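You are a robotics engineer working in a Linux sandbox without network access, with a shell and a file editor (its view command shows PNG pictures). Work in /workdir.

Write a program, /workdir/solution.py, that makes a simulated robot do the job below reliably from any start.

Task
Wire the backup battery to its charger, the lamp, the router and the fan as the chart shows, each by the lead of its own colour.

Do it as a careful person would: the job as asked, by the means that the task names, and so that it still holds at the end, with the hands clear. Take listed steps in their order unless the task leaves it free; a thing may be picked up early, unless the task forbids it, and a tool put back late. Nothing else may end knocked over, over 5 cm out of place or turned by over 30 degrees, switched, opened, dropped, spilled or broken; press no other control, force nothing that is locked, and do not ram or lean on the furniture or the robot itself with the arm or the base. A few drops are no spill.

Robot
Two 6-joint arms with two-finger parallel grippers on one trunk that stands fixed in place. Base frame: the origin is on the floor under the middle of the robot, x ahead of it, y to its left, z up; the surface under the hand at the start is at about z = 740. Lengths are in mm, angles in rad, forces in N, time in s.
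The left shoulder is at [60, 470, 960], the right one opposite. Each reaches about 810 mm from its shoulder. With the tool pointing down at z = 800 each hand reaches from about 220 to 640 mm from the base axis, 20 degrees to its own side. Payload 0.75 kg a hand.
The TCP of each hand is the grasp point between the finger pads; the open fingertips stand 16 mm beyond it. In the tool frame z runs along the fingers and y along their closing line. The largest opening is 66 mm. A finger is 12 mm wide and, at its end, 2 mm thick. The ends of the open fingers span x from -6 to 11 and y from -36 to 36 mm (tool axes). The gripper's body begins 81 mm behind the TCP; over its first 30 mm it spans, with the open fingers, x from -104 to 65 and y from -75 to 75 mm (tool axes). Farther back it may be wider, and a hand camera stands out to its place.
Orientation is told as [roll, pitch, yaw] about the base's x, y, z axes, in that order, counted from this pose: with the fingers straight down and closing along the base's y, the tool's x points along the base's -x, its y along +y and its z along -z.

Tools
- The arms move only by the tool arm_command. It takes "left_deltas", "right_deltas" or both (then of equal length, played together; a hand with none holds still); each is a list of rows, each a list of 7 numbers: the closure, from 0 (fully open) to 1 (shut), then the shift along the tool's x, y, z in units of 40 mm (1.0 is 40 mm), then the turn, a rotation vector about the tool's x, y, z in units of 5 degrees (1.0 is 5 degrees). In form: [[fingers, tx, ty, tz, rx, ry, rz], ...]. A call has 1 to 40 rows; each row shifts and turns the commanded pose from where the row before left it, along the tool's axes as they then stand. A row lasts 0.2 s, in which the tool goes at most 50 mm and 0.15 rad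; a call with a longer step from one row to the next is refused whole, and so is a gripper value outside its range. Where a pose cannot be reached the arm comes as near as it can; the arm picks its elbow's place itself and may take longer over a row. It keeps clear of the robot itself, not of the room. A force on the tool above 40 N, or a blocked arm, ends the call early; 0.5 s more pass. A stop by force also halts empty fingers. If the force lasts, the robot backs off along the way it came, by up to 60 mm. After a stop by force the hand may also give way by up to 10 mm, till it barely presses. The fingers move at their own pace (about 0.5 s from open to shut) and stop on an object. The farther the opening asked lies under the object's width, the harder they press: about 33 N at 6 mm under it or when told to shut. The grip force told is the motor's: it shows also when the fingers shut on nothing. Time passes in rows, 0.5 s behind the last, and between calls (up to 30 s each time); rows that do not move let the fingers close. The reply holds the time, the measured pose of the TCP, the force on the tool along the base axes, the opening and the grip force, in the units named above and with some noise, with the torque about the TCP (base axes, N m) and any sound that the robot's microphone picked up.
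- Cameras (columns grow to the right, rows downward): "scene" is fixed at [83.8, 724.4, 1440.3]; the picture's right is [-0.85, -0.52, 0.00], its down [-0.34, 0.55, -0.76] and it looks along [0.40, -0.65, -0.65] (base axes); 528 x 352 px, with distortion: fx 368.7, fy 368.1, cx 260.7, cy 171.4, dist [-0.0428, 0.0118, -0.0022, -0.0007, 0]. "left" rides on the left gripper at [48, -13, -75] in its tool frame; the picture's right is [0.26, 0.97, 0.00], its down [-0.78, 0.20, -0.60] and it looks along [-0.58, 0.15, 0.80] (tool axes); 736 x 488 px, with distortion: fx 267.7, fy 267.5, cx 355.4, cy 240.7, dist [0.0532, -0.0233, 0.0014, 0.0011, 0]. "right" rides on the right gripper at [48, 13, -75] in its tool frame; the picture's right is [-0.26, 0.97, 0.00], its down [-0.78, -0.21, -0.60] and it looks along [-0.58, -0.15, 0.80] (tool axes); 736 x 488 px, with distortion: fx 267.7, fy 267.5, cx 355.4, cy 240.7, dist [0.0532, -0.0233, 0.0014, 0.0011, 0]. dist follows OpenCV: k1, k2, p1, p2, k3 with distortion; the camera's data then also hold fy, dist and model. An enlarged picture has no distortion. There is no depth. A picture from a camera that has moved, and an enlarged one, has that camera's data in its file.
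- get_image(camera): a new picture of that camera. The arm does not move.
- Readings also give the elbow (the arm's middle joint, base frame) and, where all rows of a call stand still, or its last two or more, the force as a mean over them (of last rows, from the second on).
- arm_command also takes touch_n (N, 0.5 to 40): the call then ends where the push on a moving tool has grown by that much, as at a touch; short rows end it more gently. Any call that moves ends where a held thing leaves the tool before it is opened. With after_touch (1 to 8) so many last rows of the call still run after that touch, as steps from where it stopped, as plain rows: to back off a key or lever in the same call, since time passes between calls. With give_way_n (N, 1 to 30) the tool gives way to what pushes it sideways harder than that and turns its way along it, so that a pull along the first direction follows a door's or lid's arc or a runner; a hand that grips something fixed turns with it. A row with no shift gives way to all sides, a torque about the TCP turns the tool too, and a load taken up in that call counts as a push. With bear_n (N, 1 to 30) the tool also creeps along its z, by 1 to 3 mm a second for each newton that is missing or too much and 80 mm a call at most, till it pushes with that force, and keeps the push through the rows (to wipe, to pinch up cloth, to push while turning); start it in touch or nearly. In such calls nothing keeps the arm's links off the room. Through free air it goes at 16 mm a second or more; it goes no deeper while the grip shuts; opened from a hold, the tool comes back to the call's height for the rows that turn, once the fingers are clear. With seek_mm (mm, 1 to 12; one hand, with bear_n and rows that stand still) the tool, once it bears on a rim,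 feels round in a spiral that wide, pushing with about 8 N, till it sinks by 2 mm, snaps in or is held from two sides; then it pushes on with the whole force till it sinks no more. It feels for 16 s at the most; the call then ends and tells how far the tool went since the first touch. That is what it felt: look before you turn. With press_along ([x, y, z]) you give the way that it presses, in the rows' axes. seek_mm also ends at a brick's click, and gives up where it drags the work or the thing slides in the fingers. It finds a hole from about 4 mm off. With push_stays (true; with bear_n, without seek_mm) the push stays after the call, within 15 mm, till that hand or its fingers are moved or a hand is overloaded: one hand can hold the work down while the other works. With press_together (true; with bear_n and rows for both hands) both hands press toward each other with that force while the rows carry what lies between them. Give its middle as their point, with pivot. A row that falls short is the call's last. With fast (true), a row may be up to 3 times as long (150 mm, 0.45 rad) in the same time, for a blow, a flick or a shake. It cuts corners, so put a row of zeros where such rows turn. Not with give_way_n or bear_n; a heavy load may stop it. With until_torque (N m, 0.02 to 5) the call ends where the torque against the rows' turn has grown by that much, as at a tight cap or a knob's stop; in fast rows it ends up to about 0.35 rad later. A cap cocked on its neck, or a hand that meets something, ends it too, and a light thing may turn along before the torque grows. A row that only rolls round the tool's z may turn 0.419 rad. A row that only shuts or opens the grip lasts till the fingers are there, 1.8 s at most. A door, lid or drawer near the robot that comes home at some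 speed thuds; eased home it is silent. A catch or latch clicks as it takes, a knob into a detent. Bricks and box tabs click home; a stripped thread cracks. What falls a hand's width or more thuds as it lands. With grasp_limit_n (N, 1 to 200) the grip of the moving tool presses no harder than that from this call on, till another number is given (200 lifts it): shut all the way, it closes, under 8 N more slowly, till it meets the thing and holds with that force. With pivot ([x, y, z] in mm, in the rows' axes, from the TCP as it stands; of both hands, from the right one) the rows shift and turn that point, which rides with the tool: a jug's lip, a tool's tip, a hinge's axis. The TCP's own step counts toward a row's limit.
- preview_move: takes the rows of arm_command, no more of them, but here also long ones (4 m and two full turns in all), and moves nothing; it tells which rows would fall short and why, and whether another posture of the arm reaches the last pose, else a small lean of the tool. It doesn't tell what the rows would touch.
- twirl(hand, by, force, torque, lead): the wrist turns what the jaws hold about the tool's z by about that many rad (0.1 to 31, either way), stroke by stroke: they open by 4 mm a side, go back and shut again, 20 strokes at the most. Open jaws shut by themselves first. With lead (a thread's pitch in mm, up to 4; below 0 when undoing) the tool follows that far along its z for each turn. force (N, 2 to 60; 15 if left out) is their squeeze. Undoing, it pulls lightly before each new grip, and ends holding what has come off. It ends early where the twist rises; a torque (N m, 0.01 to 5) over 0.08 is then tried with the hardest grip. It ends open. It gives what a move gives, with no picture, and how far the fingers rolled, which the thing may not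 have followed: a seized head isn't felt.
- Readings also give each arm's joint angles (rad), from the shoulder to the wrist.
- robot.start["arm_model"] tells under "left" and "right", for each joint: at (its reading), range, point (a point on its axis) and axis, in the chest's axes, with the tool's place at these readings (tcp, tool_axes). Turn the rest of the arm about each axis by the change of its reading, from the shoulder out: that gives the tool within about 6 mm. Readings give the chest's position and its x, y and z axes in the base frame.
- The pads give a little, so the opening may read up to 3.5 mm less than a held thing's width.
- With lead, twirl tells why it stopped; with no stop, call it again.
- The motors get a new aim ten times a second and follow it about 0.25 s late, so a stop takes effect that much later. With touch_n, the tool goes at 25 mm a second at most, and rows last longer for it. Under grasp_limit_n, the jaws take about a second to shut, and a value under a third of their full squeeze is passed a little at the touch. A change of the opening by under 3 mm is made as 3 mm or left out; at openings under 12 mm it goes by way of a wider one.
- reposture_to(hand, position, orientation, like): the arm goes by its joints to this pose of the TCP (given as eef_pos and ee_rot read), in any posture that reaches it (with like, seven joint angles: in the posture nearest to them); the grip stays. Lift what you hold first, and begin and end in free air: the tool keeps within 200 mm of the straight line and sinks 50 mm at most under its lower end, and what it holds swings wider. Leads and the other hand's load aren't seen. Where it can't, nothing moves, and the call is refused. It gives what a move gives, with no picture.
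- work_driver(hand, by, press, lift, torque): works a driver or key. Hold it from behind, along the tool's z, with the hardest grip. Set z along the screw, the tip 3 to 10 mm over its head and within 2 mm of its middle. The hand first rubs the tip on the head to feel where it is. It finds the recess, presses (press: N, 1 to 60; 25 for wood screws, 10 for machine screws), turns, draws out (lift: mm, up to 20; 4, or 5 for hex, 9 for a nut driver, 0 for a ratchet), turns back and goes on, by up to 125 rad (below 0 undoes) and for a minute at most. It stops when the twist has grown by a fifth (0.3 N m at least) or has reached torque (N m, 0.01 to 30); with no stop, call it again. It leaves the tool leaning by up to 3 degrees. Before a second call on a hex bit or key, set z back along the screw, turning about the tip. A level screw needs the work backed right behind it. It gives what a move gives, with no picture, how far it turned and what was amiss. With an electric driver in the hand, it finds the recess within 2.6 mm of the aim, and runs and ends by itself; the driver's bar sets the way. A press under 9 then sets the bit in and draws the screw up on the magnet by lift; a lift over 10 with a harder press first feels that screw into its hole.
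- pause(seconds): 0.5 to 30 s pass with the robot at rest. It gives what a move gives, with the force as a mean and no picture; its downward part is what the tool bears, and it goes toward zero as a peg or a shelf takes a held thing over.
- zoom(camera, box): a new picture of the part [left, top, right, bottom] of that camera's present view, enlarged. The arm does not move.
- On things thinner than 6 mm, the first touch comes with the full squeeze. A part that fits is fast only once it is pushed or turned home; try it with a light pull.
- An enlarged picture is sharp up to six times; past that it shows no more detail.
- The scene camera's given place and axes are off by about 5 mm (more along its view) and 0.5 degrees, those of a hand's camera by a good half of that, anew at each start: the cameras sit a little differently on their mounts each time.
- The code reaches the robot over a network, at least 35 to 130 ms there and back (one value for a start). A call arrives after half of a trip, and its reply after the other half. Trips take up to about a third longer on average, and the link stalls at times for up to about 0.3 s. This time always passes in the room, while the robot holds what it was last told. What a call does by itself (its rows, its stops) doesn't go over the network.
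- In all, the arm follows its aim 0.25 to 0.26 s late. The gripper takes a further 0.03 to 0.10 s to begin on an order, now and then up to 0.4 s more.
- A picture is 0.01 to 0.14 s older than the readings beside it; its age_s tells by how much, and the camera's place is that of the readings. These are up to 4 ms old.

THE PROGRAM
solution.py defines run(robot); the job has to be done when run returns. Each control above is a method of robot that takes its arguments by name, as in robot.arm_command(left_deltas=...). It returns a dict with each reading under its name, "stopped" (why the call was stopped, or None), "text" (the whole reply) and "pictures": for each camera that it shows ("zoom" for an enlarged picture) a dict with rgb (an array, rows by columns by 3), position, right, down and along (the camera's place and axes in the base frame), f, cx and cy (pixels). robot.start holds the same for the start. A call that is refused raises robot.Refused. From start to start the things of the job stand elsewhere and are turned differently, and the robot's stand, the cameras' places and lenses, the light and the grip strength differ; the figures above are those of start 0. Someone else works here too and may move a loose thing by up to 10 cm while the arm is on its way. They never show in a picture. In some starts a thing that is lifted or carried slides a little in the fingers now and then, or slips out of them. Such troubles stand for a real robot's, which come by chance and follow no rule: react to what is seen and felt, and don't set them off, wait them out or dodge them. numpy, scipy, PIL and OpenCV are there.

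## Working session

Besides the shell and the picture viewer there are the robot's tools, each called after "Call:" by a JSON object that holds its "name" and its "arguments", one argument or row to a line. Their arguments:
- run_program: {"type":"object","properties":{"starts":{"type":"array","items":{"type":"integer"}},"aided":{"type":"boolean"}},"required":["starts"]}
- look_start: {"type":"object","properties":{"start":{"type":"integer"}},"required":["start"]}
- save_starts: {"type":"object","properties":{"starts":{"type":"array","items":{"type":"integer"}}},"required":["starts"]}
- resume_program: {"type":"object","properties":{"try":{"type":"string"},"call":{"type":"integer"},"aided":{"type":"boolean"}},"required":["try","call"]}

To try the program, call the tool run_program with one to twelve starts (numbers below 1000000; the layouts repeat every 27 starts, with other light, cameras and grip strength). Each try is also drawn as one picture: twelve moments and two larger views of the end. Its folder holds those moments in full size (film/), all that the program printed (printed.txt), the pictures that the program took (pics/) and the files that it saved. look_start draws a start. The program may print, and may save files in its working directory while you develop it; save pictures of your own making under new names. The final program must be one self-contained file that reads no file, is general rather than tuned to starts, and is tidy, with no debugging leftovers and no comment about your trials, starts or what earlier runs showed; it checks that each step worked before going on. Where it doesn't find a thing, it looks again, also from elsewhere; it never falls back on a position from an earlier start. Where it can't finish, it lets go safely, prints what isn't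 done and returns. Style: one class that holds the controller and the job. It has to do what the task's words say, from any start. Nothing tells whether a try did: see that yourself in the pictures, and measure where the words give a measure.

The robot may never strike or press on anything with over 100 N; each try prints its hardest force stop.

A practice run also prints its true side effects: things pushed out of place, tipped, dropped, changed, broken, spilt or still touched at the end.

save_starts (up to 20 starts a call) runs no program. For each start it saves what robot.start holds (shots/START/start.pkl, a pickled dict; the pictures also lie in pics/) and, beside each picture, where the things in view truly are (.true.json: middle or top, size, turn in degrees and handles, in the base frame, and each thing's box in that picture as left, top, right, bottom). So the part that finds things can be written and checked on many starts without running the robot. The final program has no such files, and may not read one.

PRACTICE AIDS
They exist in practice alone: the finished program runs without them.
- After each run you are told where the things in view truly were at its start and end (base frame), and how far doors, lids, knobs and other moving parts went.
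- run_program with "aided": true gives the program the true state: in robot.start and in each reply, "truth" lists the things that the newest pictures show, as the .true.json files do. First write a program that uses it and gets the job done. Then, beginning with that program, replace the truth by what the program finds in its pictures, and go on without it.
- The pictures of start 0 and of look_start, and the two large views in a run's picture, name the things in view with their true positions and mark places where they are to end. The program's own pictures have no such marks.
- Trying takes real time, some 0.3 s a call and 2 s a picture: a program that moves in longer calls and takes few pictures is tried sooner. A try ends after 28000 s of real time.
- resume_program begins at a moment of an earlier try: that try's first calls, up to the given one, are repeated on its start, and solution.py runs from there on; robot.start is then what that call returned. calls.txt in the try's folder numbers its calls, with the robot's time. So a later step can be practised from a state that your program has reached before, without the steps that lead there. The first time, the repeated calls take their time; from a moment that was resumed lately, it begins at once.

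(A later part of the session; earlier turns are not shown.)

Call:
{"name": "run_program", "arguments": {
  "starts": [14,21,23,13,7,25,26]
}}

```text
start 14: the program ran to its end; ended at 1155 s after 689 calls; force stops 0; side effects: none; picture: runs/024_start14/film.png
truly, at the start (base frame, mm): red lead middle [347.0, 218.0, 743.0]; red plug middle [471.0, 362.0, 746.0], turned -92.0 degrees; red plug middle [451.0, 58.0, 746.0], turned -94.0 degrees; yellow lead middle [348.0, 224.0, 744.0]; yellow plug middle [451.0, 288.0, 746.0], turned -108.0 degrees; yellow plug middle [405.0, 106.0, 746.0], turned -112.0 degrees; white lead middle [306.0, -191.0, 743.0]; white plug middle [360.0, -304.0, 746.0], turned -106.0 degrees; white plug middle [411.0, -121.0, 746.0], turned -106.0 degrees; blue lead middle [287.0, -152.0, 743.0]; blue plug middle [452.0, -275.0, 746.0], turned -75.0 degrees; blue plug middle [372.0, 24.0, 746.0], turned -75.0 degrees
truly, at the end (base frame, mm): red lead middle [405.0, 203.0, 756.0]; red plug middle [501.0, 352.0, 782.0], turned -90.0 degrees; red plug middle [502.0, 80.0, 782.0], turned -89.0 degrees; yellow lead middle [422.0, 124.0, 763.0]; yellow plug middle [502.0, 212.0, 782.0], turned -90.0 degrees; yellow plug middle [503.0, 28.0, 782.0], turned -90.0 degrees; white lead middle [426.0, -130.0, 766.0]; white plug middle [504.0, -210.0, 782.0], turned -89.0 degrees; white plug middle [503.0, -24.0, 782.0], turned -88.0 degrees; blue lead middle [400.0, -168.0, 764.0]; blue plug middle [505.0, -348.0, 782.0], turned 90.0 degrees; blue plug middle [503.0, -75.0, 782.0], turned -91.0 degrees
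The blue lead: the fingers missed their grip.
The blue lead: the fingers missed their grip.
The blue lead: the fingers missed their grip.
The blue lead: the fingers missed their grip.
The blue lead: the fingers missed their grip.
The blue lead: the fingers missed their grip.
The blue lead: the fingers missed their grip.
The blue lead: the fingers missed their grip.
The blue lead: the fingers missed their grip.
The blue lead: the fingers missed their grip.
The blue lead: the fingers missed their grip.
The blue lead: the fingers missed their grip.
All four leads are plugged in.

start 21: the program ran to its end; ended at 693 s after 459 calls; force stops 0; side effects: none; picture: runs/024_start21/film.png
truly, at the start (base frame, mm): red lead middle [242.0, 109.0, 742.0]; red plug middle [365.0, 258.0, 746.0], turned -93.0 degrees; red plug middle [348.0, -52.0, 746.0], turned -93.0 degrees; yellow lead middle [304.0, 158.0, 743.0]; yellow plug middle [426.0, 192.0, 746.0], turned -124.0 degrees; yellow plug middle [320.0, 33.0, 746.0], turned -124.0 degrees; white lead middle [297.0, -253.0, 744.0]; white plug middle [390.0, -339.0, 746.0], turned -86.0 degrees; white plug middle [371.0, -164.0, 747.0], turned -95.0 degrees; blue lead middle [324.0, -256.0, 743.0]; blue plug middle [429.0, -416.0, 746.0], turned -95.0 degrees; blue plug middle [448.0, -108.0, 746.0], turned -93.0 degrees; wiring chart middle [785.0, -98.0, 873.0], turned -96.0 degrees
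truly, at the end (base frame, mm): red lead middle [398.0, 205.0, 760.0]; red plug middle [499.0, 338.0, 782.0], turned -93.0 degrees; red plug middle [489.0, 66.0, 782.0], turned -92.0 degrees; yellow lead middle [409.0, 110.0, 766.0]; yellow plug middle [494.0, 198.0, 782.0], turned -92.0 degrees; yellow plug middle [487.0, 14.0, 782.0], turned -92.0 degrees; white lead middle [400.0, -131.0, 763.0]; white plug middle [478.0, -224.0, 781.0], turned -93.0 degrees; white plug middle [485.0, -38.0, 782.0], turned -91.0 degrees; blue lead middle [378.0, -243.0, 756.0]; blue plug middle [473.0, -362.0, 783.0], turned -92.0 degrees; blue plug middle [483.0, -90.0, 782.0], turned -93.0 degrees
The white lead: the socket cannot be made out.
All four leads are plugged in.

start 23: the program ran to its end; ended at 782 s after 477 calls; force stops 1, the hardest at 40 N; side effects: none; picture: runs/024_start23/film.png
truly, at the start (base frame, mm): red lead middle [329.0, 109.0, 744.0]; red plug middle [476.0, 219.0, 746.0], turned -110.0 degrees; red plug middle [400.0, -80.0, 747.0], turned -113.0 degrees; yellow lead middle [392.0, 216.0, 743.0]; yellow plug middle [501.0, 281.0, 746.0], turned -108.0 degrees; yellow plug middle [442.0, 100.0, 746.0], turned -108.0 degrees; white lead middle [368.0, -245.0, 744.0]; white plug middle [413.0, -362.0, 746.0], turned -110.0 degrees; white plug middle [478.0, -183.0, 746.0], turned -109.0 degrees; blue lead middle [361.0, -170.0, 742.0]; blue plug middle [479.0, -325.0, 746.0], turned -93.0 degrees; blue plug middle [476.0, -15.0, 746.0], turned -90.0 degrees
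truly, at the end (base frame, mm): red lead middle [414.0, 149.0, 767.0]; red plug middle [534.0, 288.0, 782.0], turned -91.0 degrees; red plug middle [528.0, 16.0, 782.0], turned -91.0 degrees; yellow lead middle [446.0, 55.0, 769.0]; yellow plug middle [531.0, 148.0, 782.0], turned -92.0 degrees; yellow plug middle [527.0, -36.0, 782.0], turned -92.0 degrees; white lead middle [441.0, -179.0, 766.0]; white plug middle [521.0, -274.0, 782.0], turned -91.0 degrees; white plug middle [525.0, -88.0, 782.0], turned -91.0 degrees; blue lead middle [400.0, -277.0, 756.0]; blue plug middle [517.0, -412.0, 782.0], turned -92.0 degrees; blue plug middle [524.0, -140.0, 782.0], turned -92.0 degrees
The yellow lead: another lead is caught in the fingers.
   >> t=335 stopped in row 5 (left hand): the force on the tool passed
All four leads are plugged in.

start 13: the program ran to its end; ended at 740 s after 471 calls; force stops 3, the hardest at 40 N; side effects: none; picture: runs/024_start13/film.png
truly, at the start (base frame, mm): red lead middle [292.0, 230.0, 743.0]; red plug middle [397.0, 392.0, 746.0], turned -86.0 degrees; red plug middle [418.0, 83.0, 747.0], turned -86.0 degrees; yellow lead middle [365.0, 141.0, 743.0]; yellow plug middle [374.0, 267.0, 746.0], turned -53.0 degrees; yellow plug middle [488.0, 115.0, 746.0], turned -53.0 degrees; white lead middle [413.0, -268.0, 744.0]; white plug middle [503.0, -359.0, 746.0], turned -89.0 degrees; white plug middle [489.0, -169.0, 746.0], turned -87.0 degrees; blue lead middle [302.0, -179.0, 741.0]; blue plug middle [477.0, -260.0, 746.0], turned -63.0 degrees; blue plug middle [330.0, 11.0, 746.0], turned -62.0 degrees
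truly, at the end (base frame, mm): red lead middle [401.0, 195.0, 752.0]; red plug middle [499.0, 345.0, 782.0], turned -84.0 degrees; red plug middle [529.0, 74.0, 781.0], turned -83.0 degrees; yellow lead middle [446.0, 107.0, 763.0]; yellow plug middle [515.0, 206.0, 782.0], turned -83.0 degrees; yellow plug middle [535.0, 23.0, 782.0], turned -85.0 degrees; white lead middle [471.0, -130.0, 766.0]; white plug middle [562.0, -213.0, 781.0], turned -83.0 degrees; white plug middle [541.0, -29.0, 782.0], turned -84.0 degrees; blue lead middle [441.0, -223.0, 755.0]; blue plug middle [578.0, -351.0, 782.0], turned -84.0 degrees; blue plug middle [547.0, -80.0, 782.0], turned -84.0 degrees
The red lead: something lies under the fingers.
   >> t=283 stopped in row 3 (left hand): the force on the tool passed
   >> t=433 stopped in row 3 (left hand): the force on the tool passed
   >> t=572 stopped in row 5 (right hand): the force on the tool passe
All four leads are plugged in.

start 7: the program ran to its end; ended at 758 s after 471 calls; force stops 0; side effects: none; picture: runs/024_start7/film.png
truly, at the start (base frame, mm): red lead middle [221.0, 100.0, 726.0]; red plug middle [338.0, 249.0, 746.0], turned -92.0 degrees; red plug middle [328.0, -55.0, 746.0], turned -92.0 degrees; yellow lead middle [334.0, 105.0, 743.0]; yellow plug middle [427.0, 191.0, 746.0], turned -97.0 degrees; yellow plug middle [406.0, 2.0, 746.0], turned -96.0 degrees; white lead middle [309.0, -283.0, 743.0]; white plug middle [379.0, -388.0, 746.0], turned -97.0 degrees; white plug middle [403.0, -199.0, 746.0], turned -97.0 degrees; blue lead middle [301.0, -288.0, 742.0]; blue plug middle [397.0, -456.0, 746.0], turned -97.0 degrees; blue plug middle [434.0, -149.0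, 746.0], turned -97.0 degrees; wiring chart middle [760.0, -152.0, 873.0], turned -93.0 degrees
truly, at the end (base frame, mm): red lead middle [387.0, 119.0, 756.0]; red plug middle [513.0, 252.0, 782.0], turned -94.0 degrees; red plug middle [494.0, -20.0, 782.0], turned -92.0 degrees; yellow lead middle [416.0, 19.0, 771.0]; yellow plug middle [503.0, 112.0, 782.0], turned -94.0 degrees; yellow plug middle [491.0, -71.0, 781.0], turned -93.0 degrees; white lead middle [400.0, -210.0, 767.0]; white plug middle [475.0, -309.0, 782.0], turned -94.0 degrees; white plug middle [488.0, -123.0, 782.0], turned -94.0 degrees; blue lead middle [355.0, -302.0, 755.0]; blue plug middle [466.0, -446.0, 781.0], turned -94.0 degrees; blue plug middle [484.0, -175.0, 782.0], turned -94.0 degrees
All four leads are plugged in.

start 25: the program ran to its end; ended at 2606 s after 1516 calls; force stops 5, the hardest at 40 N; side effects: none; picture: runs/024_start25/film.png
truly, at the start (base frame, mm): red lead middle [314.0, 173.0, 742.0]; red plug middle [451.0, 309.0, 746.0], turned -98.0 degrees; red plug middle [405.0, 3.0, 746.0], turned -98.0 degrees; yellow lead middle [432.0, 191.0, 743.0]; yellow plug middle [530.0, 270.0, 746.0], turned -100.0 degrees; yellow plug middle [496.0, 83.0, 746.0], turned -100.0 degrees; white lead middle [323.0, -228.0, 743.0]; white plug middle [440.0, -275.0, 746.0], turned -63.0 degrees; white plug middle [353.0, -106.0, 746.0], turned -63.0 degrees; blue lead middle [311.0, -222.0, 742.0]; blue plug middle [442.0, -364.0, 746.0], turned -84.0 degrees; blue plug middle [410.0, -56.0, 746.0], turned -84.0 degrees
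truly, at the end (base frame, mm): red lead middle [437.0, 142.0, 763.0]; red plug middle [567.0, 273.0, 782.0], turned -96.0 degrees; red plug middle [543.0, 2.0, 782.0], turned -95.0 degrees; yellow lead middle [434.0, 52.0, 753.0]; yellow plug middle [485.0, 177.0, 747.0], turned -67.0 degrees; yellow plug middle [535.0, -48.0, 779.0], turned -100.0 degrees; white lead middle [445.0, -186.0, 766.0]; white plug middle [518.0, -287.0, 782.0], turned -95.0 degrees; white plug middle [534.0, -102.0, 782.0], turned -95.0 degrees; blue lead middle [398.0, -277.0, 755.0]; blue plug middle [506.0, -424.0, 782.0], turned -95.0 degrees; blue plug middle [529.0, -153.0, 781.0], turned -95.0 degrees
   >> t=202 stopped in row 4 (left hand): the force on the tool passed
The yellow lead: another lead is caught in the fingers.
   >> t=322 stopped in row 3 (left hand): the force on the tool passed
   >> t=324 stopped in row 3 (left hand): the force on the tool passed
   >> t=325 stopped in row 3 (left hand): the force on the tool passed
   >> t=326 stopped in row 3 (left hand): the force on the tool passed
>> miss 3 namespace(home=False, inside=np.True_, firm=True)
>> pushed 3 namespace(home=False, inside=np.True_, firm=np.False_)
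The yellow lead: the fingers missed their grip.
The yellow lead: the fingers missed their grip.
The yellow lead: the fingers missed their grip.
The yellow lead: the fingers missed their grip.
The yellow lead: the fingers missed their grip.
The yellow lead: the fingers missed their grip.
The yellow lead: the fingers missed their grip.
The yellow lead: the fingers missed their grip.
The yellow lead: the fingers missed their grip.
The yellow lead: the fingers missed their grip.
The yellow lead: the fingers missed their grip.
The yellow lead: the fingers missed their grip.
The yellow lead: the fingers missed their grip.
The yellow lead: the fingers missed their grip.
The yellow lead: the fingers missed their grip.
The yellow lead: the fingers missed their grip.
The yellow lead: the fingers missed their grip.
The yellow lead: the fingers missed their grip.
The yellow lead: the fingers missed their grip.
The yellow lead: the fingers missed their grip.
The yellow lead: the fingers missed their grip.
The yellow lead: the fingers missed their grip.
Not plugged in: lamp, battery LAMP.

start 26: the program ran to its end; ended at 768 s after 476 calls; force stops 1, the hardest at 40 N; side effects: none; picture: runs/024_start26/film.png
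truly, at the start (base frame, mm): red lead middle [308.0, 280.0, 742.0]; red plug middle [473.0, 380.0, 746.0], turned -112.0 degrees; red plug middle [357.0, 93.0, 746.0], turned -112.0 degrees; yellow lead middle [384.0, 209.0, 743.0]; yellow plug middle [452.0, 315.0, 746.0], turned -81.0 degrees; yellow plug middle [480.0, 127.0, 746.0], turned -81.0 degrees; white lead middle [338.0, -290.0, 743.0]; white plug middle [451.0, -344.0, 746.0], turned -66.0 degrees; white plug middle [375.0, -170.0, 746.0], turned -66.0 degrees; blue lead middle [319.0, -273.0, 742.0]; blue plug middle [424.0, -435.0, 746.0], turned -94.0 degrees; blue plug middle [444.0, -126.0, 746.0], turned -94.0 degrees
truly, at the end (base frame, mm): red lead middle [407.0, 204.0, 752.0]; red plug middle [531.0, 339.0, 782.0], turned -93.0 degrees; red plug middle [518.0, 67.0, 781.0], turned -92.0 degrees; yellow lead middle [437.0, 109.0, 768.0]; yellow plug middle [524.0, 199.0, 781.0], turned -94.0 degrees; yellow plug middle [516.0, 15.0, 782.0], turned -93.0 degrees; white lead middle [425.0, -128.0, 768.0]; white plug middle [504.0, -222.0, 782.0], turned -93.0 degrees; white plug middle [513.0, -37.0, 782.0], turned -92.0 degrees; blue lead middle [384.0, -222.0, 755.0]; blue plug middle [498.0, -360.0, 782.0], turned -93.0 degrees; blue plug middle [511.0, -89.0, 782.0], turned -93.0 degrees
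   >> t=479 stopped in row 24 (right hand): the force on the tool pass
The white lead: stopped in row 24 (right hand): the force on the tool 
>> miss 5 namespace(home=False, inside=np.False_, firm=np.False_)
All four leads are plugged in.
```

```bash
cd /workdir && wc -l src/*.py && cat src/e_job.py
```

```text
  113 src/a_head.py
  355 src/b_vision.py
  133 src/c_body.py
  221 src/d_class.py
   59 src/dev.py
  449 src/e_job.py
   20 src/t1.py
   25 src/t2.py
   34 src/t3.py
   14 src/t4.py
    9 src/t5.py
 1432 total

    def loose_plugs(self, view, colour, low, high):
        """The plugs that lie in front of the board, without those in its sockets."""
        seated = [unit(mouth - inward * BODY / 2 - view.p) for mouth, inward in map(self.socket, self.done)]
        return [plug for plug in find_plugs(view, colour, low, high)
                if (middle_of(plug) - self.board[:3]) @ heading(self.board[3]) < -5
                and all(np.linalg.norm(np.cross(middle_of(plug) - view.p, ray)) > 12 for ray in seated)]

    def search(self, colour, count, y):
        """Looks over the table, beginning near y, till it has seen so many loose plugs of a colour."""
        found = []
        for side_y, (x, lean) in sorted(product((350, 140, -140, -350), ((400, 0.1), (310, -0.1), (440, 0.25))),
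                                        key=lambda spot: abs(spot[0] - y)):
            arm = self.use(self.arms[side_y < 0])
            if self.go(arm, self.elsewhere() + [x, side_y, TABLE + 200], attitude(0, lean)):
                for plug in self.loose_plugs(self.look(arm), colour, (160, side_y - 280), (660, side_y + 280)):
                    if plug.match > 0.7 and all(np.linalg.norm(middle_of(plug) - middle_of(p)) > 12 for p in found):
                        found.append(plug)
            if len(found) >= count:
                break
        return sorted(found, key=lambda plug: -plug.match)[:count]

    def elsewhere(self):
        """A shift of the viewpoint that changes with each setback."""
        return np.array([0, (0, 45, -45)[self.setbacks % 3], 0])

    def use(self, arm):
        """Gets the other arm out of this one's way."""
        for other in self.arms:
            if other is not arm and np.linalg.norm(self.tool(other).p - [350, 330 * other.side, 1000]) > 50:
                self.park(other)
        return arm

    # Planning

    def rate(self, arm, poses):
        """Joint angles and cost of each of some poses, for either bend of the wrist."""
        p, R = map(np.array, zip(*poses))
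        q, cost = postures(arm, p, R)
        return q, cost + unease(self.clearance(p, R), 4, 18)

    def rate_descent(self, arm, poses):
        """Joint angles over each of some poses, and the cost of coming down from there."""
        q, cost = self.rate(arm, [(p + UP * up, R) for up in (LIFT, 0) for p, R in poses])
        high, low = np.split(q, 2, 1)
        return high, sum(np.split(cost, 2, 1)) / 2 + unease(-np.abs(high - low).max(2), -1.2, -0.4)

    def plan_entry(self, arm, hold, number, start):
        """The best roll about the plug for pushing it into a socket, coming from the joint angles start."""
        mouth, inward = self.socket(number)
        rolls = np.linspace(-0.8, 0.8, 17)
        q, cost = self.rate(arm, [carrying(hold, front, self.board[3], roll) for front in
                                  (mouth - inward * STANDOFF + UP * 22, mouth + inward * 2) for roll in rolls])
        (far, near), cost = np.split(q, 2, 1), sum(np.split(cost, 2, 1)) / 2 + (rolls / 0.6) ** 2
        twist = np.abs((far - start)[..., 3] + (far - start)[..., 5])
        cost = cost + 0.1 * np.abs(far - start).sum(2) + unease(-twist, -7, -2) + unease(-np.abs(far - near).max(2), -1, -0.3)
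        best = np.unravel_index(cost.argmin(), cost.shape)
        return NS(arm=arm, hold=hold, cost=cost[best], q=far[best], roll=rolls[best[1]])

    def plan_pick(self, arm, plug, number):
        """The ways in which an arm can take a plug, each with its cost up to the socket."""
        to_board = np.sign(self.board[3] - yaw_of(plug.axis))
        grips = np.array(list(product(np.linspace(-0.35, 0.65, 11), to_board * np.array([0, 0.25, 0.5]))))
        high, cost = self.rate_descent(arm, [taking(plug, *grip) for grip in grips])
        cost = cost + ((grips[:, 0] - 0.5) / 0.25) ** 2 + 10 * np.abs(grips[:, 1])
        for bend, i in np.argwhere(cost < cost.min() + 6):
            entry = self.plan_entry(arm, usual_hold(grips[i, 0]), number, high[bend, i])
            yield NS(arm=arm, plug=plug, number=number, lean=grips[i, 0], skew=grips[i, 1], q=high[bend, i],
                     cost=cost[bend, i] + min(entry.cost, 15))

    def hindrance(self, plug, number):
        """The cost of other leads that lie across a plug, or that its cord would hook on the way to a socket."""
        if landing(plug.crossings) is None:
            return 60
        along = (plug.front - self.board[:3]) @ heading(self.board[3] + np.pi / 2)
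        between = sum((ALONG[k] - along) * (ALONG[k] - ALONG[number]) < 0 for k in self.done)
        return 33 if between > 1 and len(plug.crossings) else np.sum(np.abs(plug.crossings) < 30) / 3

    def plan_drag(self, plug, number, place, room):
        """Where to pull a place on the cord, so that its plug trails into the open and points at the board."""
        mouth, inward = self.socket(number)
        ends = place.point - [heading(self.board[3] + angle) * far
                              for angle in np.linspace(-1.4, 1.4, 15) for far in range(30, 141, 20)]
        towards = unit((plug.front - ends) * [1, 1, 0])
        fronts = ends + towards * place.length
        cost = (unease(room(np.linspace(place.point, ends, 12)).min(0), 9, 22)
                + 2 * unease(room(np.linspace(fronts, fronts - towards * BODY, 4)).min(0), -5, 30)
                + 2 * unease((mouth - fronts) @ inward, 0, 75) + 10 * (1 - towards @ inward)
                + unease(np.sum((plug.front - fronts) * towards, 1), 5, 25) + unease(ends[:, 0] - STAND[1, 0], 75, 130)
                + np.linalg.norm(mouth - fronts, axis=1) / 60)
        best = cost.argmin()
        return NS(end=ends[best], yaw=yaw_of(towards[best]),
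                  cost=cost[best] + 2 * unease(room(place.point[None])[0], 16, 32) + place.length / 40)

    def plan_haul(self, plug, number, cord, room):
        """The best arm, grip on the cord and end of the pull."""
        options = []
        for place in cord:
            drag = self.plan_drag(plug, number, place, room)
            for skew, lean in product((0, 0.4, -0.4, np.pi), (0.0, 0.25)):
                yaw, hold = place.yaw + skew, usual_hold(lean, 0)
                swing = np.clip(np.sin(drag.yaw - place.yaw - np.sin(skew)), -0.7, 0.7)
                options.append(NS(first=carrying(hold, place.point, yaw), cost=drag.cost + 6 * np.sin(skew) ** 2,
                                  last=carrying(hold, drag.end + UP * 8, yaw + swing)))
        plans = []
        for arm in self.arms if options else ():
            first, cost = self.rate_descent(arm, [option.first for option in options])
            last, more = self.rate(arm, [option.last for option in options])
            cost += more / 2 + unease(-np.abs(last - first).max(2), -2, -1) + [option.cost for option in options]
            plans += [(cost[bend, i], arm, first[bend, i], options[i]) for bend, i in np.argwhere(cost < np.inf)]
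        if not plans:
            raise Trouble("its cord lies where no hand can take it")
        log('haul cost', min(plan[0] for plan in plans))
        return min(plans, key=lambda plan: plan[0])[1:]

    # Handling a plug

    def opening(self, arm):
        return self.reply[arm.hand + "_opening"]

    def hover(self, plan):
        """Stands just over a plug and finds it anew from there."""
        plug, (p, R) = plan.plug, taking(plan.plug, plan.lean, plan.skew)
        self.shift(plan.arm, p + UP * 30, R)
        view = self.look(plan.arm)
        cover = other_leads(colour_masks(view.rgb), plug.colour)
        fresh = lying_plug(view, plug.colour, middle_of(plug), yaw_of(plug.axis), cover)
        log('hover', fresh and (fresh.front, 'moved', middle_of(fresh) - middle_of(plug), round(fresh.match, 2)))
        if not fresh or fresh.match < 0.6 or fresh.axis @ plug.axis < 0.9:
            raise Trouble("the plug is not where it was seen")
        return fresh

    def touch_down(self, arm, p, R):
        """Lowers the open fingers to the table."""
        self.shift(arm, p + UP * 30, R)
        self.shift(arm, p + UP * 5, R, 5, free=False)
        heights = [np.inf, np.inf]
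        for up in np.arange(2, -10, -1.5):
            self.shift(arm, p + UP * up, R, 3, free=False)
            heights.append(self.tool(arm).p[2] - p[2])
            if heights[-1] < -0.7 or up < -2 and (heights[-3] - heights[-1] < 0.5 or heights[-1] > 5):
                break
        log('down', np.array(heights[2:]))
        if heights[-1] > 3.5:
            raise Trouble("something lies under the fingers")

    def close_on(self, arm, least, most):
        """Shuts the fingers, and checks the width of what they hold."""
        self.relax(arm)
        self.grip(arm, 1.0)
        log('grip', self.opening(arm), self.reply[arm.hand + '_finger_force'])
        if not least < self.opening(arm) < most:
            self.let_go(arm)
            raise Trouble("the fingers missed their grip")

    def pick(self, plan):
        """Takes a plug, keeping clear of any lead that crosses it, and tells how it sits in the fingers."""
        arm, crossed = self.use(plan.arm), plan.plug.crossings
        arm.closure = OPEN
        self.travel(arm, plan.q)
        plug = self.hover(plan)
        p, R = taking(plug, plan.lean, plan.skew)
        p[2] += self.lying_height() - middle_of(plug)[2]
        ahead, offset = heading(yaw_of(plug.axis)), landing(crossed) or 0
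        self.touch_down(arm, p + ahead * offset, R)
        if offset:
            self.shift(arm, p + UP, R, 3, free=False)
            self.shift(arm, p - UP, R, 3, free=False)
        log('cross', crossed[[0, -1]] if len(crossed) else '', -offset, self.tool(arm).p - p, 'skew', plan.skew)
        self.close_on(arm, *PLUG_WIDTH)
        if np.sum(crossed > offset) > 1:
            # Another lead crosses ahead of the fingers: the plug is drawn out from under it.
            p = p - ahead * np.clip(self.clearance((p - ahead * 45)[None], R[None])[0] + 35, 10, 45)
            self.shift(arm, p + UP * 2, R, 5, free=False)
        inward = heading(self.board[3])
        self.shift(arm, p + UP * LIFT - inward * max(0, 50 - (self.board[:3] - p) @ inward), R)
        return self.measure(arm, NS(colour=plug.colour, **vars(usual_hold(plan.lean))))

    def measure(self, arm, hold):
        """Finds the plug between the fingers."""
        if self.opening(arm) < PLUG_WIDTH[0]:
            raise Trouble("the plug slipped out of the fingers")
        tool, axes = self.tool(arm), plug_axes(hold.axis)
        view = self.look(arm, tool.p + tool.R @ (hold.front - hold.axis * 20), 3.0)
        view.p, view.R = (view.p - tool.p) @ tool.R @ axes, (tool.R @ axes).T @ view.R
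        plug = held_plug(view, hold.colour, hold.front @ axes, arm.side)
        log('held', plug and (axes @ plug.front, 'change', plug.front - hold.front @ axes, plug.axis, round(plug.match, 2)))
        if plug is None or plug.match < 0.55:
            raise Trouble("the plug cannot be made out in the fingers")
        if share_covered(view, plug) > 0.05:
            raise Trouble("another lead is caught in the fingers")
        return NS(colour=hold.colour, front=axes @ plug.front, axis=axes @ plug.axis)

    def sight_socket(self, arm, hold, number, roll):
        """Measures a socket's mouth through the gap between the fingers."""
        mouth, inward = self.socket(number)
        p, R = carrying(hold, mouth - inward * 38, self.board[3], roll)
        self.shift(arm, p - R[:, 1] * 9 * arm.side, R, 8)
        ring = fit_ring(self.look(arm, mouth, 4), mouth, inward, 0.01, (3, 2, 1.5, 1, 0.6, 0.4, 0.4), 1.0)
        log('ring', ring and (ring.centre - mouth, round(ring.rim, 2), round(ring.hole, 2)))
        if ring is None or ring.rim < 0.5 or np.linalg.norm(ring.centre - mouth) > 6:
            raise Trouble("the socket cannot be made out")
        return ring.centre

    def press_in(self, arm, hold, mouth, roll, on_rim=RIM_PUSH, overrun=3):
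        """Feeds the plug along the socket's axis, pushing harder once the pin is in, till it snaps home."""
        yaw, ahead, width = self.board[3], heading(0), self.opening(arm)
        axes = turn(UP * yaw)

        def joints(place):
            return inverse(arm, *carrying(hold, mouth + axes @ place, yaw, roll), arm.q + arm.offsets)[0] - arm.offsets

        def front():
            tool = self.tool(arm)
            return (tool.p + tool.R @ hold.front - mouth) @ axes

        way = np.tanh((joints(0 * ahead) - joints(-20 * ahead)) / 0.006)
        slack = arm.lag.mean(0) + way * (arm.lag[1] - arm.lag[0]) / 2
        bias = free_bias = np.zeros(3)
        push, stops, home = 0.0, 0, False
        for _ in range(50):
            place = front()
            step = 3.0 if place[0] < -PIN - 8 else 1.0 if place[0] < -PIN - 1 and np.hypot(*place[1:]) > 0.6 else 2.0
            goal = ahead * (place[0] + step)
            aim = joints(goal + bias) + slack + push * axes[:, 0] @ self.tool(arm).J[:3] / STIFFNESS
            ran = self.send(arm, [aim] if stops else eased(arm.aim, aim))
            log('   ', front(), 'push %.1f' % push, bias, np.array(self.reply[arm.hand + '_wrist_force']))
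            if home or self.opening(arm) < width - 1.5:
                break
            home = "heard: snap" in self.reply["text"]
            stops += not ran
            miss, touching = goal - front(), goal[0] > -PIN - 2
            bias = bias + 0.4 * np.clip(miss, -1.2, 1.2)
            if touching:
                # The hole guides the pin from here on: steering against it would jam it.
                bias = np.clip(bias, free_bias - [0, 0.7, 2], free_bias + [0, 0.7, 2])
                push = max(0.0, push + 1.2 * miss[0] + 3 * (not ran))
            else:
                free_bias = bias
            astray = front()[0] > overrun or touching and np.hypot(*miss[1:]) > 4
            limit = np.interp(front()[0], (1 - PIN, 3 - PIN), (on_rim, FULL_PUSH))
            if astray or stops > 3 or home and not ran or push > limit:
                break
        outcome = NS(home=home, inside=front()[0] > 4 - PIN, firm=stops > 3 or push > FULL_PUSH)
        self.relax(arm)
        return outcome

    def relax(self, arm):
        """Takes all push out of the joints."""
        self.send(arm, eased(arm.aim, at_rest(arm)))

    def seat(self, arm, hold, number):
        """Carries a held plug to a socket, pushes it home and lets go of it."""
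        inward = heading(self.board[3])
        for aside, up in ((0, 0), (0, 0), (0, 0.9), (0, -0.9), (0.8, 0), (-0.8, 0)):
            entry = self.plan_entry(arm, hold, number, arm.q + arm.offsets)
            log('entry', round(entry.cost, 1), round(entry.roll, 1), entry.q)
            if entry.cost == np.inf:
                return self.lay_down(arm, number)
            self.travel(arm, entry.q)
            hold = self.measure(arm, hold)
            mouth = self.sight_socket(arm, hold, number, entry.roll) + [0, aside, up]
            self.shift(arm, *carrying(hold, mouth - inward * 28, self.board[3], entry.roll), 3)
            outcome = self.press_in(arm, hold, mouth, entry.roll)
            if outcome.home:
                self.done.add(number)
                return self.let_go(arm)
            log('>> miss', number, outcome, file=self.look(arm, mouth, 3) and None)
            if outcome.inside:
                self.let_go(arm)
                return self.secure(number)
            tool = self.tool(arm)
            self.shift(arm, tool.p - inward * 30, tool.R, 3, free=False)
        raise Trouble("the plug does not go in")

    def push_home(self, number, gap):
        """Takes a plug that sticks in a socket by its boot and pushes on its body's rear, where it cannot slide."""
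        mouth, inward = self.socket(number)
        entry = min((self.plan_entry(arm, usual_hold(lean, SHOULDER_PLACE), number, arm.q + arm.offsets)
                     for arm in self.arms for lean in (0.35, 0.55)), key=lambda entry: entry.cost)
        if entry.cost == np.inf:
            raise Trouble("the socket cannot be reached")
        arm = self.use(entry.arm)
        arm.closure = OPEN
        self.travel(arm, entry.q)
        p, R = carrying(entry.hold, mouth - inward * (gap + 2), self.board[3], entry.roll)
        self.shift(arm, p + R @ plug_axes(entry.hold.axis)[:, 2] * 22, R)
        self.shift(arm, p, R, 3)
        self.close_on(arm, 1, PLUG_WIDTH[1])
        self.relax(arm)
        tool = self.tool(arm)
        outcome = self.press_in(arm, entry.hold, tool.p + tool.R @ entry.hold.front + inward * (gap + 2), entry.roll,
                                FULL_PUSH, 7)
        log('>> pushed', number, outcome, file=self.look(arm, mouth - inward * 30, 3) and None)
        if outcome.home or outcome.firm and gap < HOME_GAP[1]:
            self.done.add(number)
        self.let_go(arm)

    def let_go(self, arm):
        """Opens the fingers a little and draws them away, to above all cords."""
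        self.relax(arm)
        self.grip(arm, OPEN)
        tool = self.tool(arm)
        self.shift(arm, tool.p - tool.R[:, 2] * 40 + UP * max(0, TABLE + 55 - tool.p[2]), tool.R)

    def lay_down(self, arm, number):
        """Lays a held plug on the table before a socket, where either hand can take it afresh."""
        mouth, inward = self.socket(number)
        places = [mouth - inward * back + [0, aside * arm.side, BODY_R - SOCKET_HEIGHT]
                  for back in (80, 130, 180) for aside in range(-120, 161, 40)]
        poses = [carrying(usual_hold(0.3), place, self.board[3]) for place in places]
        q, cost = self.rate(arm, [(p + UP * LIFT, R) for p, R in poses])
        cost = cost + self.rate(arm, poses)[1] + np.linalg.norm(places - mouth, axis=1) / 30
        bend, best = np.unravel_index(cost.argmin(), cost.shape)
        self.travel(arm, q[bend, best])
        self.shift(arm, poses[best][0] + UP * 3, poses[best][1], 6, free=False)
        self.let_go(arm)

    def haul(self, plug, number):
        """Draws a plug that is hard to take into the open by its cord."""
        arm, views = self.use(self.arms[int(plug.front[1] < 0)]), []
        for back, lean in ((60, 0.2), (150, 0.05), (210, -0.2)):
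            spot = [max(self.socket(number)[0][0] - back, 300), plug.front[1], TABLE + 210]
            self.go(arm, self.elsewhere() + spot, attitude(self.board[3], lean))
            views.append(self.look(arm))
        cord, room = table_map(views, plug, self.lying_height(), *self.socket(number))
        arm, q, drag = self.plan_haul(plug, number, cord, room)
        log('haul', arm.hand, 't', self.reply['t'], plug.front, plug.axis, drag.first[0], drag.last[0], q)
        self.use(arm).closure = NARROW
        self.travel(arm, q)
        self.touch_down(arm, *drag.first)
        self.close_on(arm, 1, 7)
        self.shift(arm, drag.first[0] + UP * 15, drag.first[1], 3, free=False)
        self.shift(arm, *drag.last, 6, free=False)
        self.let_go(arm)

    # The job

    def wire(self, colour):
        """Plugs in whichever ends of a lead are loose."""
        for _ in range(8):
            empty = [k for k, socket in enumerate(SOCKETS) if socket[3] == colour and k not in self.done]
            if not empty:
                return
            try:
                plugs = self.search(colour, len(empty), np.mean([self.socket(k)[0][1] for k in empty]))
                if len(plugs) < len(empty) and any(map(self.secure, empty)):
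                    continue
                if not plugs:
                    self.setbacks += 1
                    return print(f"The {colour} lead: no loose plug is to be seen.")
                plan = self.choose(plugs, empty)
                self.tried.append(plan)
                if plan.arm:
                    log('==', plan.number, colour, plan.arm.hand, 't', self.reply['t'], plan.plug.front, plan.plug.axis, round(plan.lean, 2), round(plan.cost, 1), plan.q)
                    self.seat(plan.arm, self.pick(plan), plan.number)
                else:
                    self.haul(plan.plug, plan.number)
            except self.troubles as trouble:
                print(f"The {colour} lead: {trouble}.")
                self.setbacks += 1
                self.free_hands()

    def free_hands(self):
        """Puts down whatever a hand still holds, clear of the board, and lifts the hands off the table."""
        inward = heading(self.board[3])
        for arm in self.arms:
            if arm.closure == 1 and self.opening(arm) > 1:
                tool = self.tool(arm)
                spot = tool.p - inward * max(0, 90 - (self.board[:3] - tool.p) @ inward)
                with suppress(*self.troubles):
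                    self.shift(arm, spot, tool.R, 5, free=False)
                    self.shift(arm, np.append(spot[:2], self.lying_height() + 22), tool.R, 5, free=False)
            if arm.closure == 1 or self.tool(arm).p[2] < TABLE + 70:
                with suppress(*self.troubles):
                    self.let_go(arm)

    def gap_at(self, number):
        """How far a plug stands out of a socket, seen from either side if in doubt; None if it holds no plug."""
        mouth, inward = self.socket(number)
        arm, gaps = self.use(self.arms[int(mouth[1] < 0)]), []
        for aside in (0, 40, -40):
            if self.go(arm, mouth - inward * 75 + [0, aside, 135], attitude(self.board[3], 0.35)):
                plug = seated_plug(self.look(arm, mouth - inward * 20, 2.0), SOCKETS[number][3], mouth, inward)
                gaps += [plug.gap] if plug else []
                log('seen', number, plug and (round(float(plug.match), 2), round(float(plug.gap), 1)))
            if gaps and max(gaps) < HOME_GAP[0]:
                break
        return np.median(gaps) if gaps else None

    def secure(self, number):
        """Looks at a socket and pushes its plug home if there is any doubt. Tells whether it is home."""
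        gap = self.gap_at(number)
        if gap is None or gap > HOME_GAP[0]:
            self.done.discard(number)
        if gap is not None and number not in self.done:
            self.push_home(number, gap)
        return number in self.done

    def choose(self, plugs, empty):
        """The best next step: a way to take a plug or, as a plan without an arm, a haul. Left plug, left socket."""
        def distance(plug, number):
            return np.linalg.norm(plug.front - self.socket(number)[0])

        plugs = sorted(plugs, key=lambda plug: -plug.front[1])
        numbers = empty if len(plugs) == len(empty) else [min(empty, key=lambda k: distance(plugs[0], k))]
        plans = []
        for plug, number in zip(plugs, numbers):
            tried = [plan for plan in self.tried if plan.number == number]
            plans.append(NS(arm=None, plug=plug, number=number, cost=30 + sum(-8 if t.arm else 12 for t in tried)))
            drag = max([distance(other, number) for other in plugs if other is not plug], default=0)
            for plan in (plan for arm in self.arms for plan in self.plan_pick(arm, plug, number)):
                again = sum(2 + 2 * (t.arm is plan.arm) * (1 + (abs(t.lean - plan.lean) < 0.15)) for t in tried if t.arm)
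                plan.cost += drag / 40 + self.hindrance(plug, number) + again + 10 * (1 - plug.match)
                plans.append(plan)
        return min(plans, key=lambda plan: plan.cost)

    def find_board(self):
        """Surveys with each arm, again and from elsewhere if it has seen too few sockets."""
        for arm in self.arms:
            self.park(arm)
        for arm, aside in product(self.arms[::-1], (0, 90, -90)):
            if sum(sighting.arm is arm for sighting in self.sightings) < 12:
                self.survey(self.use(arm), aside)
                log(len(self.sightings), self.board, np.degrees(arm.offsets), arm.mount)
        if self.board is None:
            raise Trouble("the sockets are nowhere to be seen")

    def work(self):
        for _ in range(3):
            try:
                self.find_board()
                for colour in LEADS:
                    self.wire(colour)
                for number in sorted(self.done, reverse=True):
                    self.secure(number)
            except self.troubles as trouble:
                print(f"The work broke off: {trouble}.")
            if len(self.done) == len(SOCKETS):
                break
        for arm in self.arms:
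            with suppress(*self.troubles):
                self.park(arm)
        missing = [socket[0] for number, socket in enumerate(SOCKETS) if number not in self.done]
        print("Not plugged in: " + ", ".join(missing) + "." if missing else "All four leads are plugged in.")


def run(robot):
    Wiring(robot).work()
```

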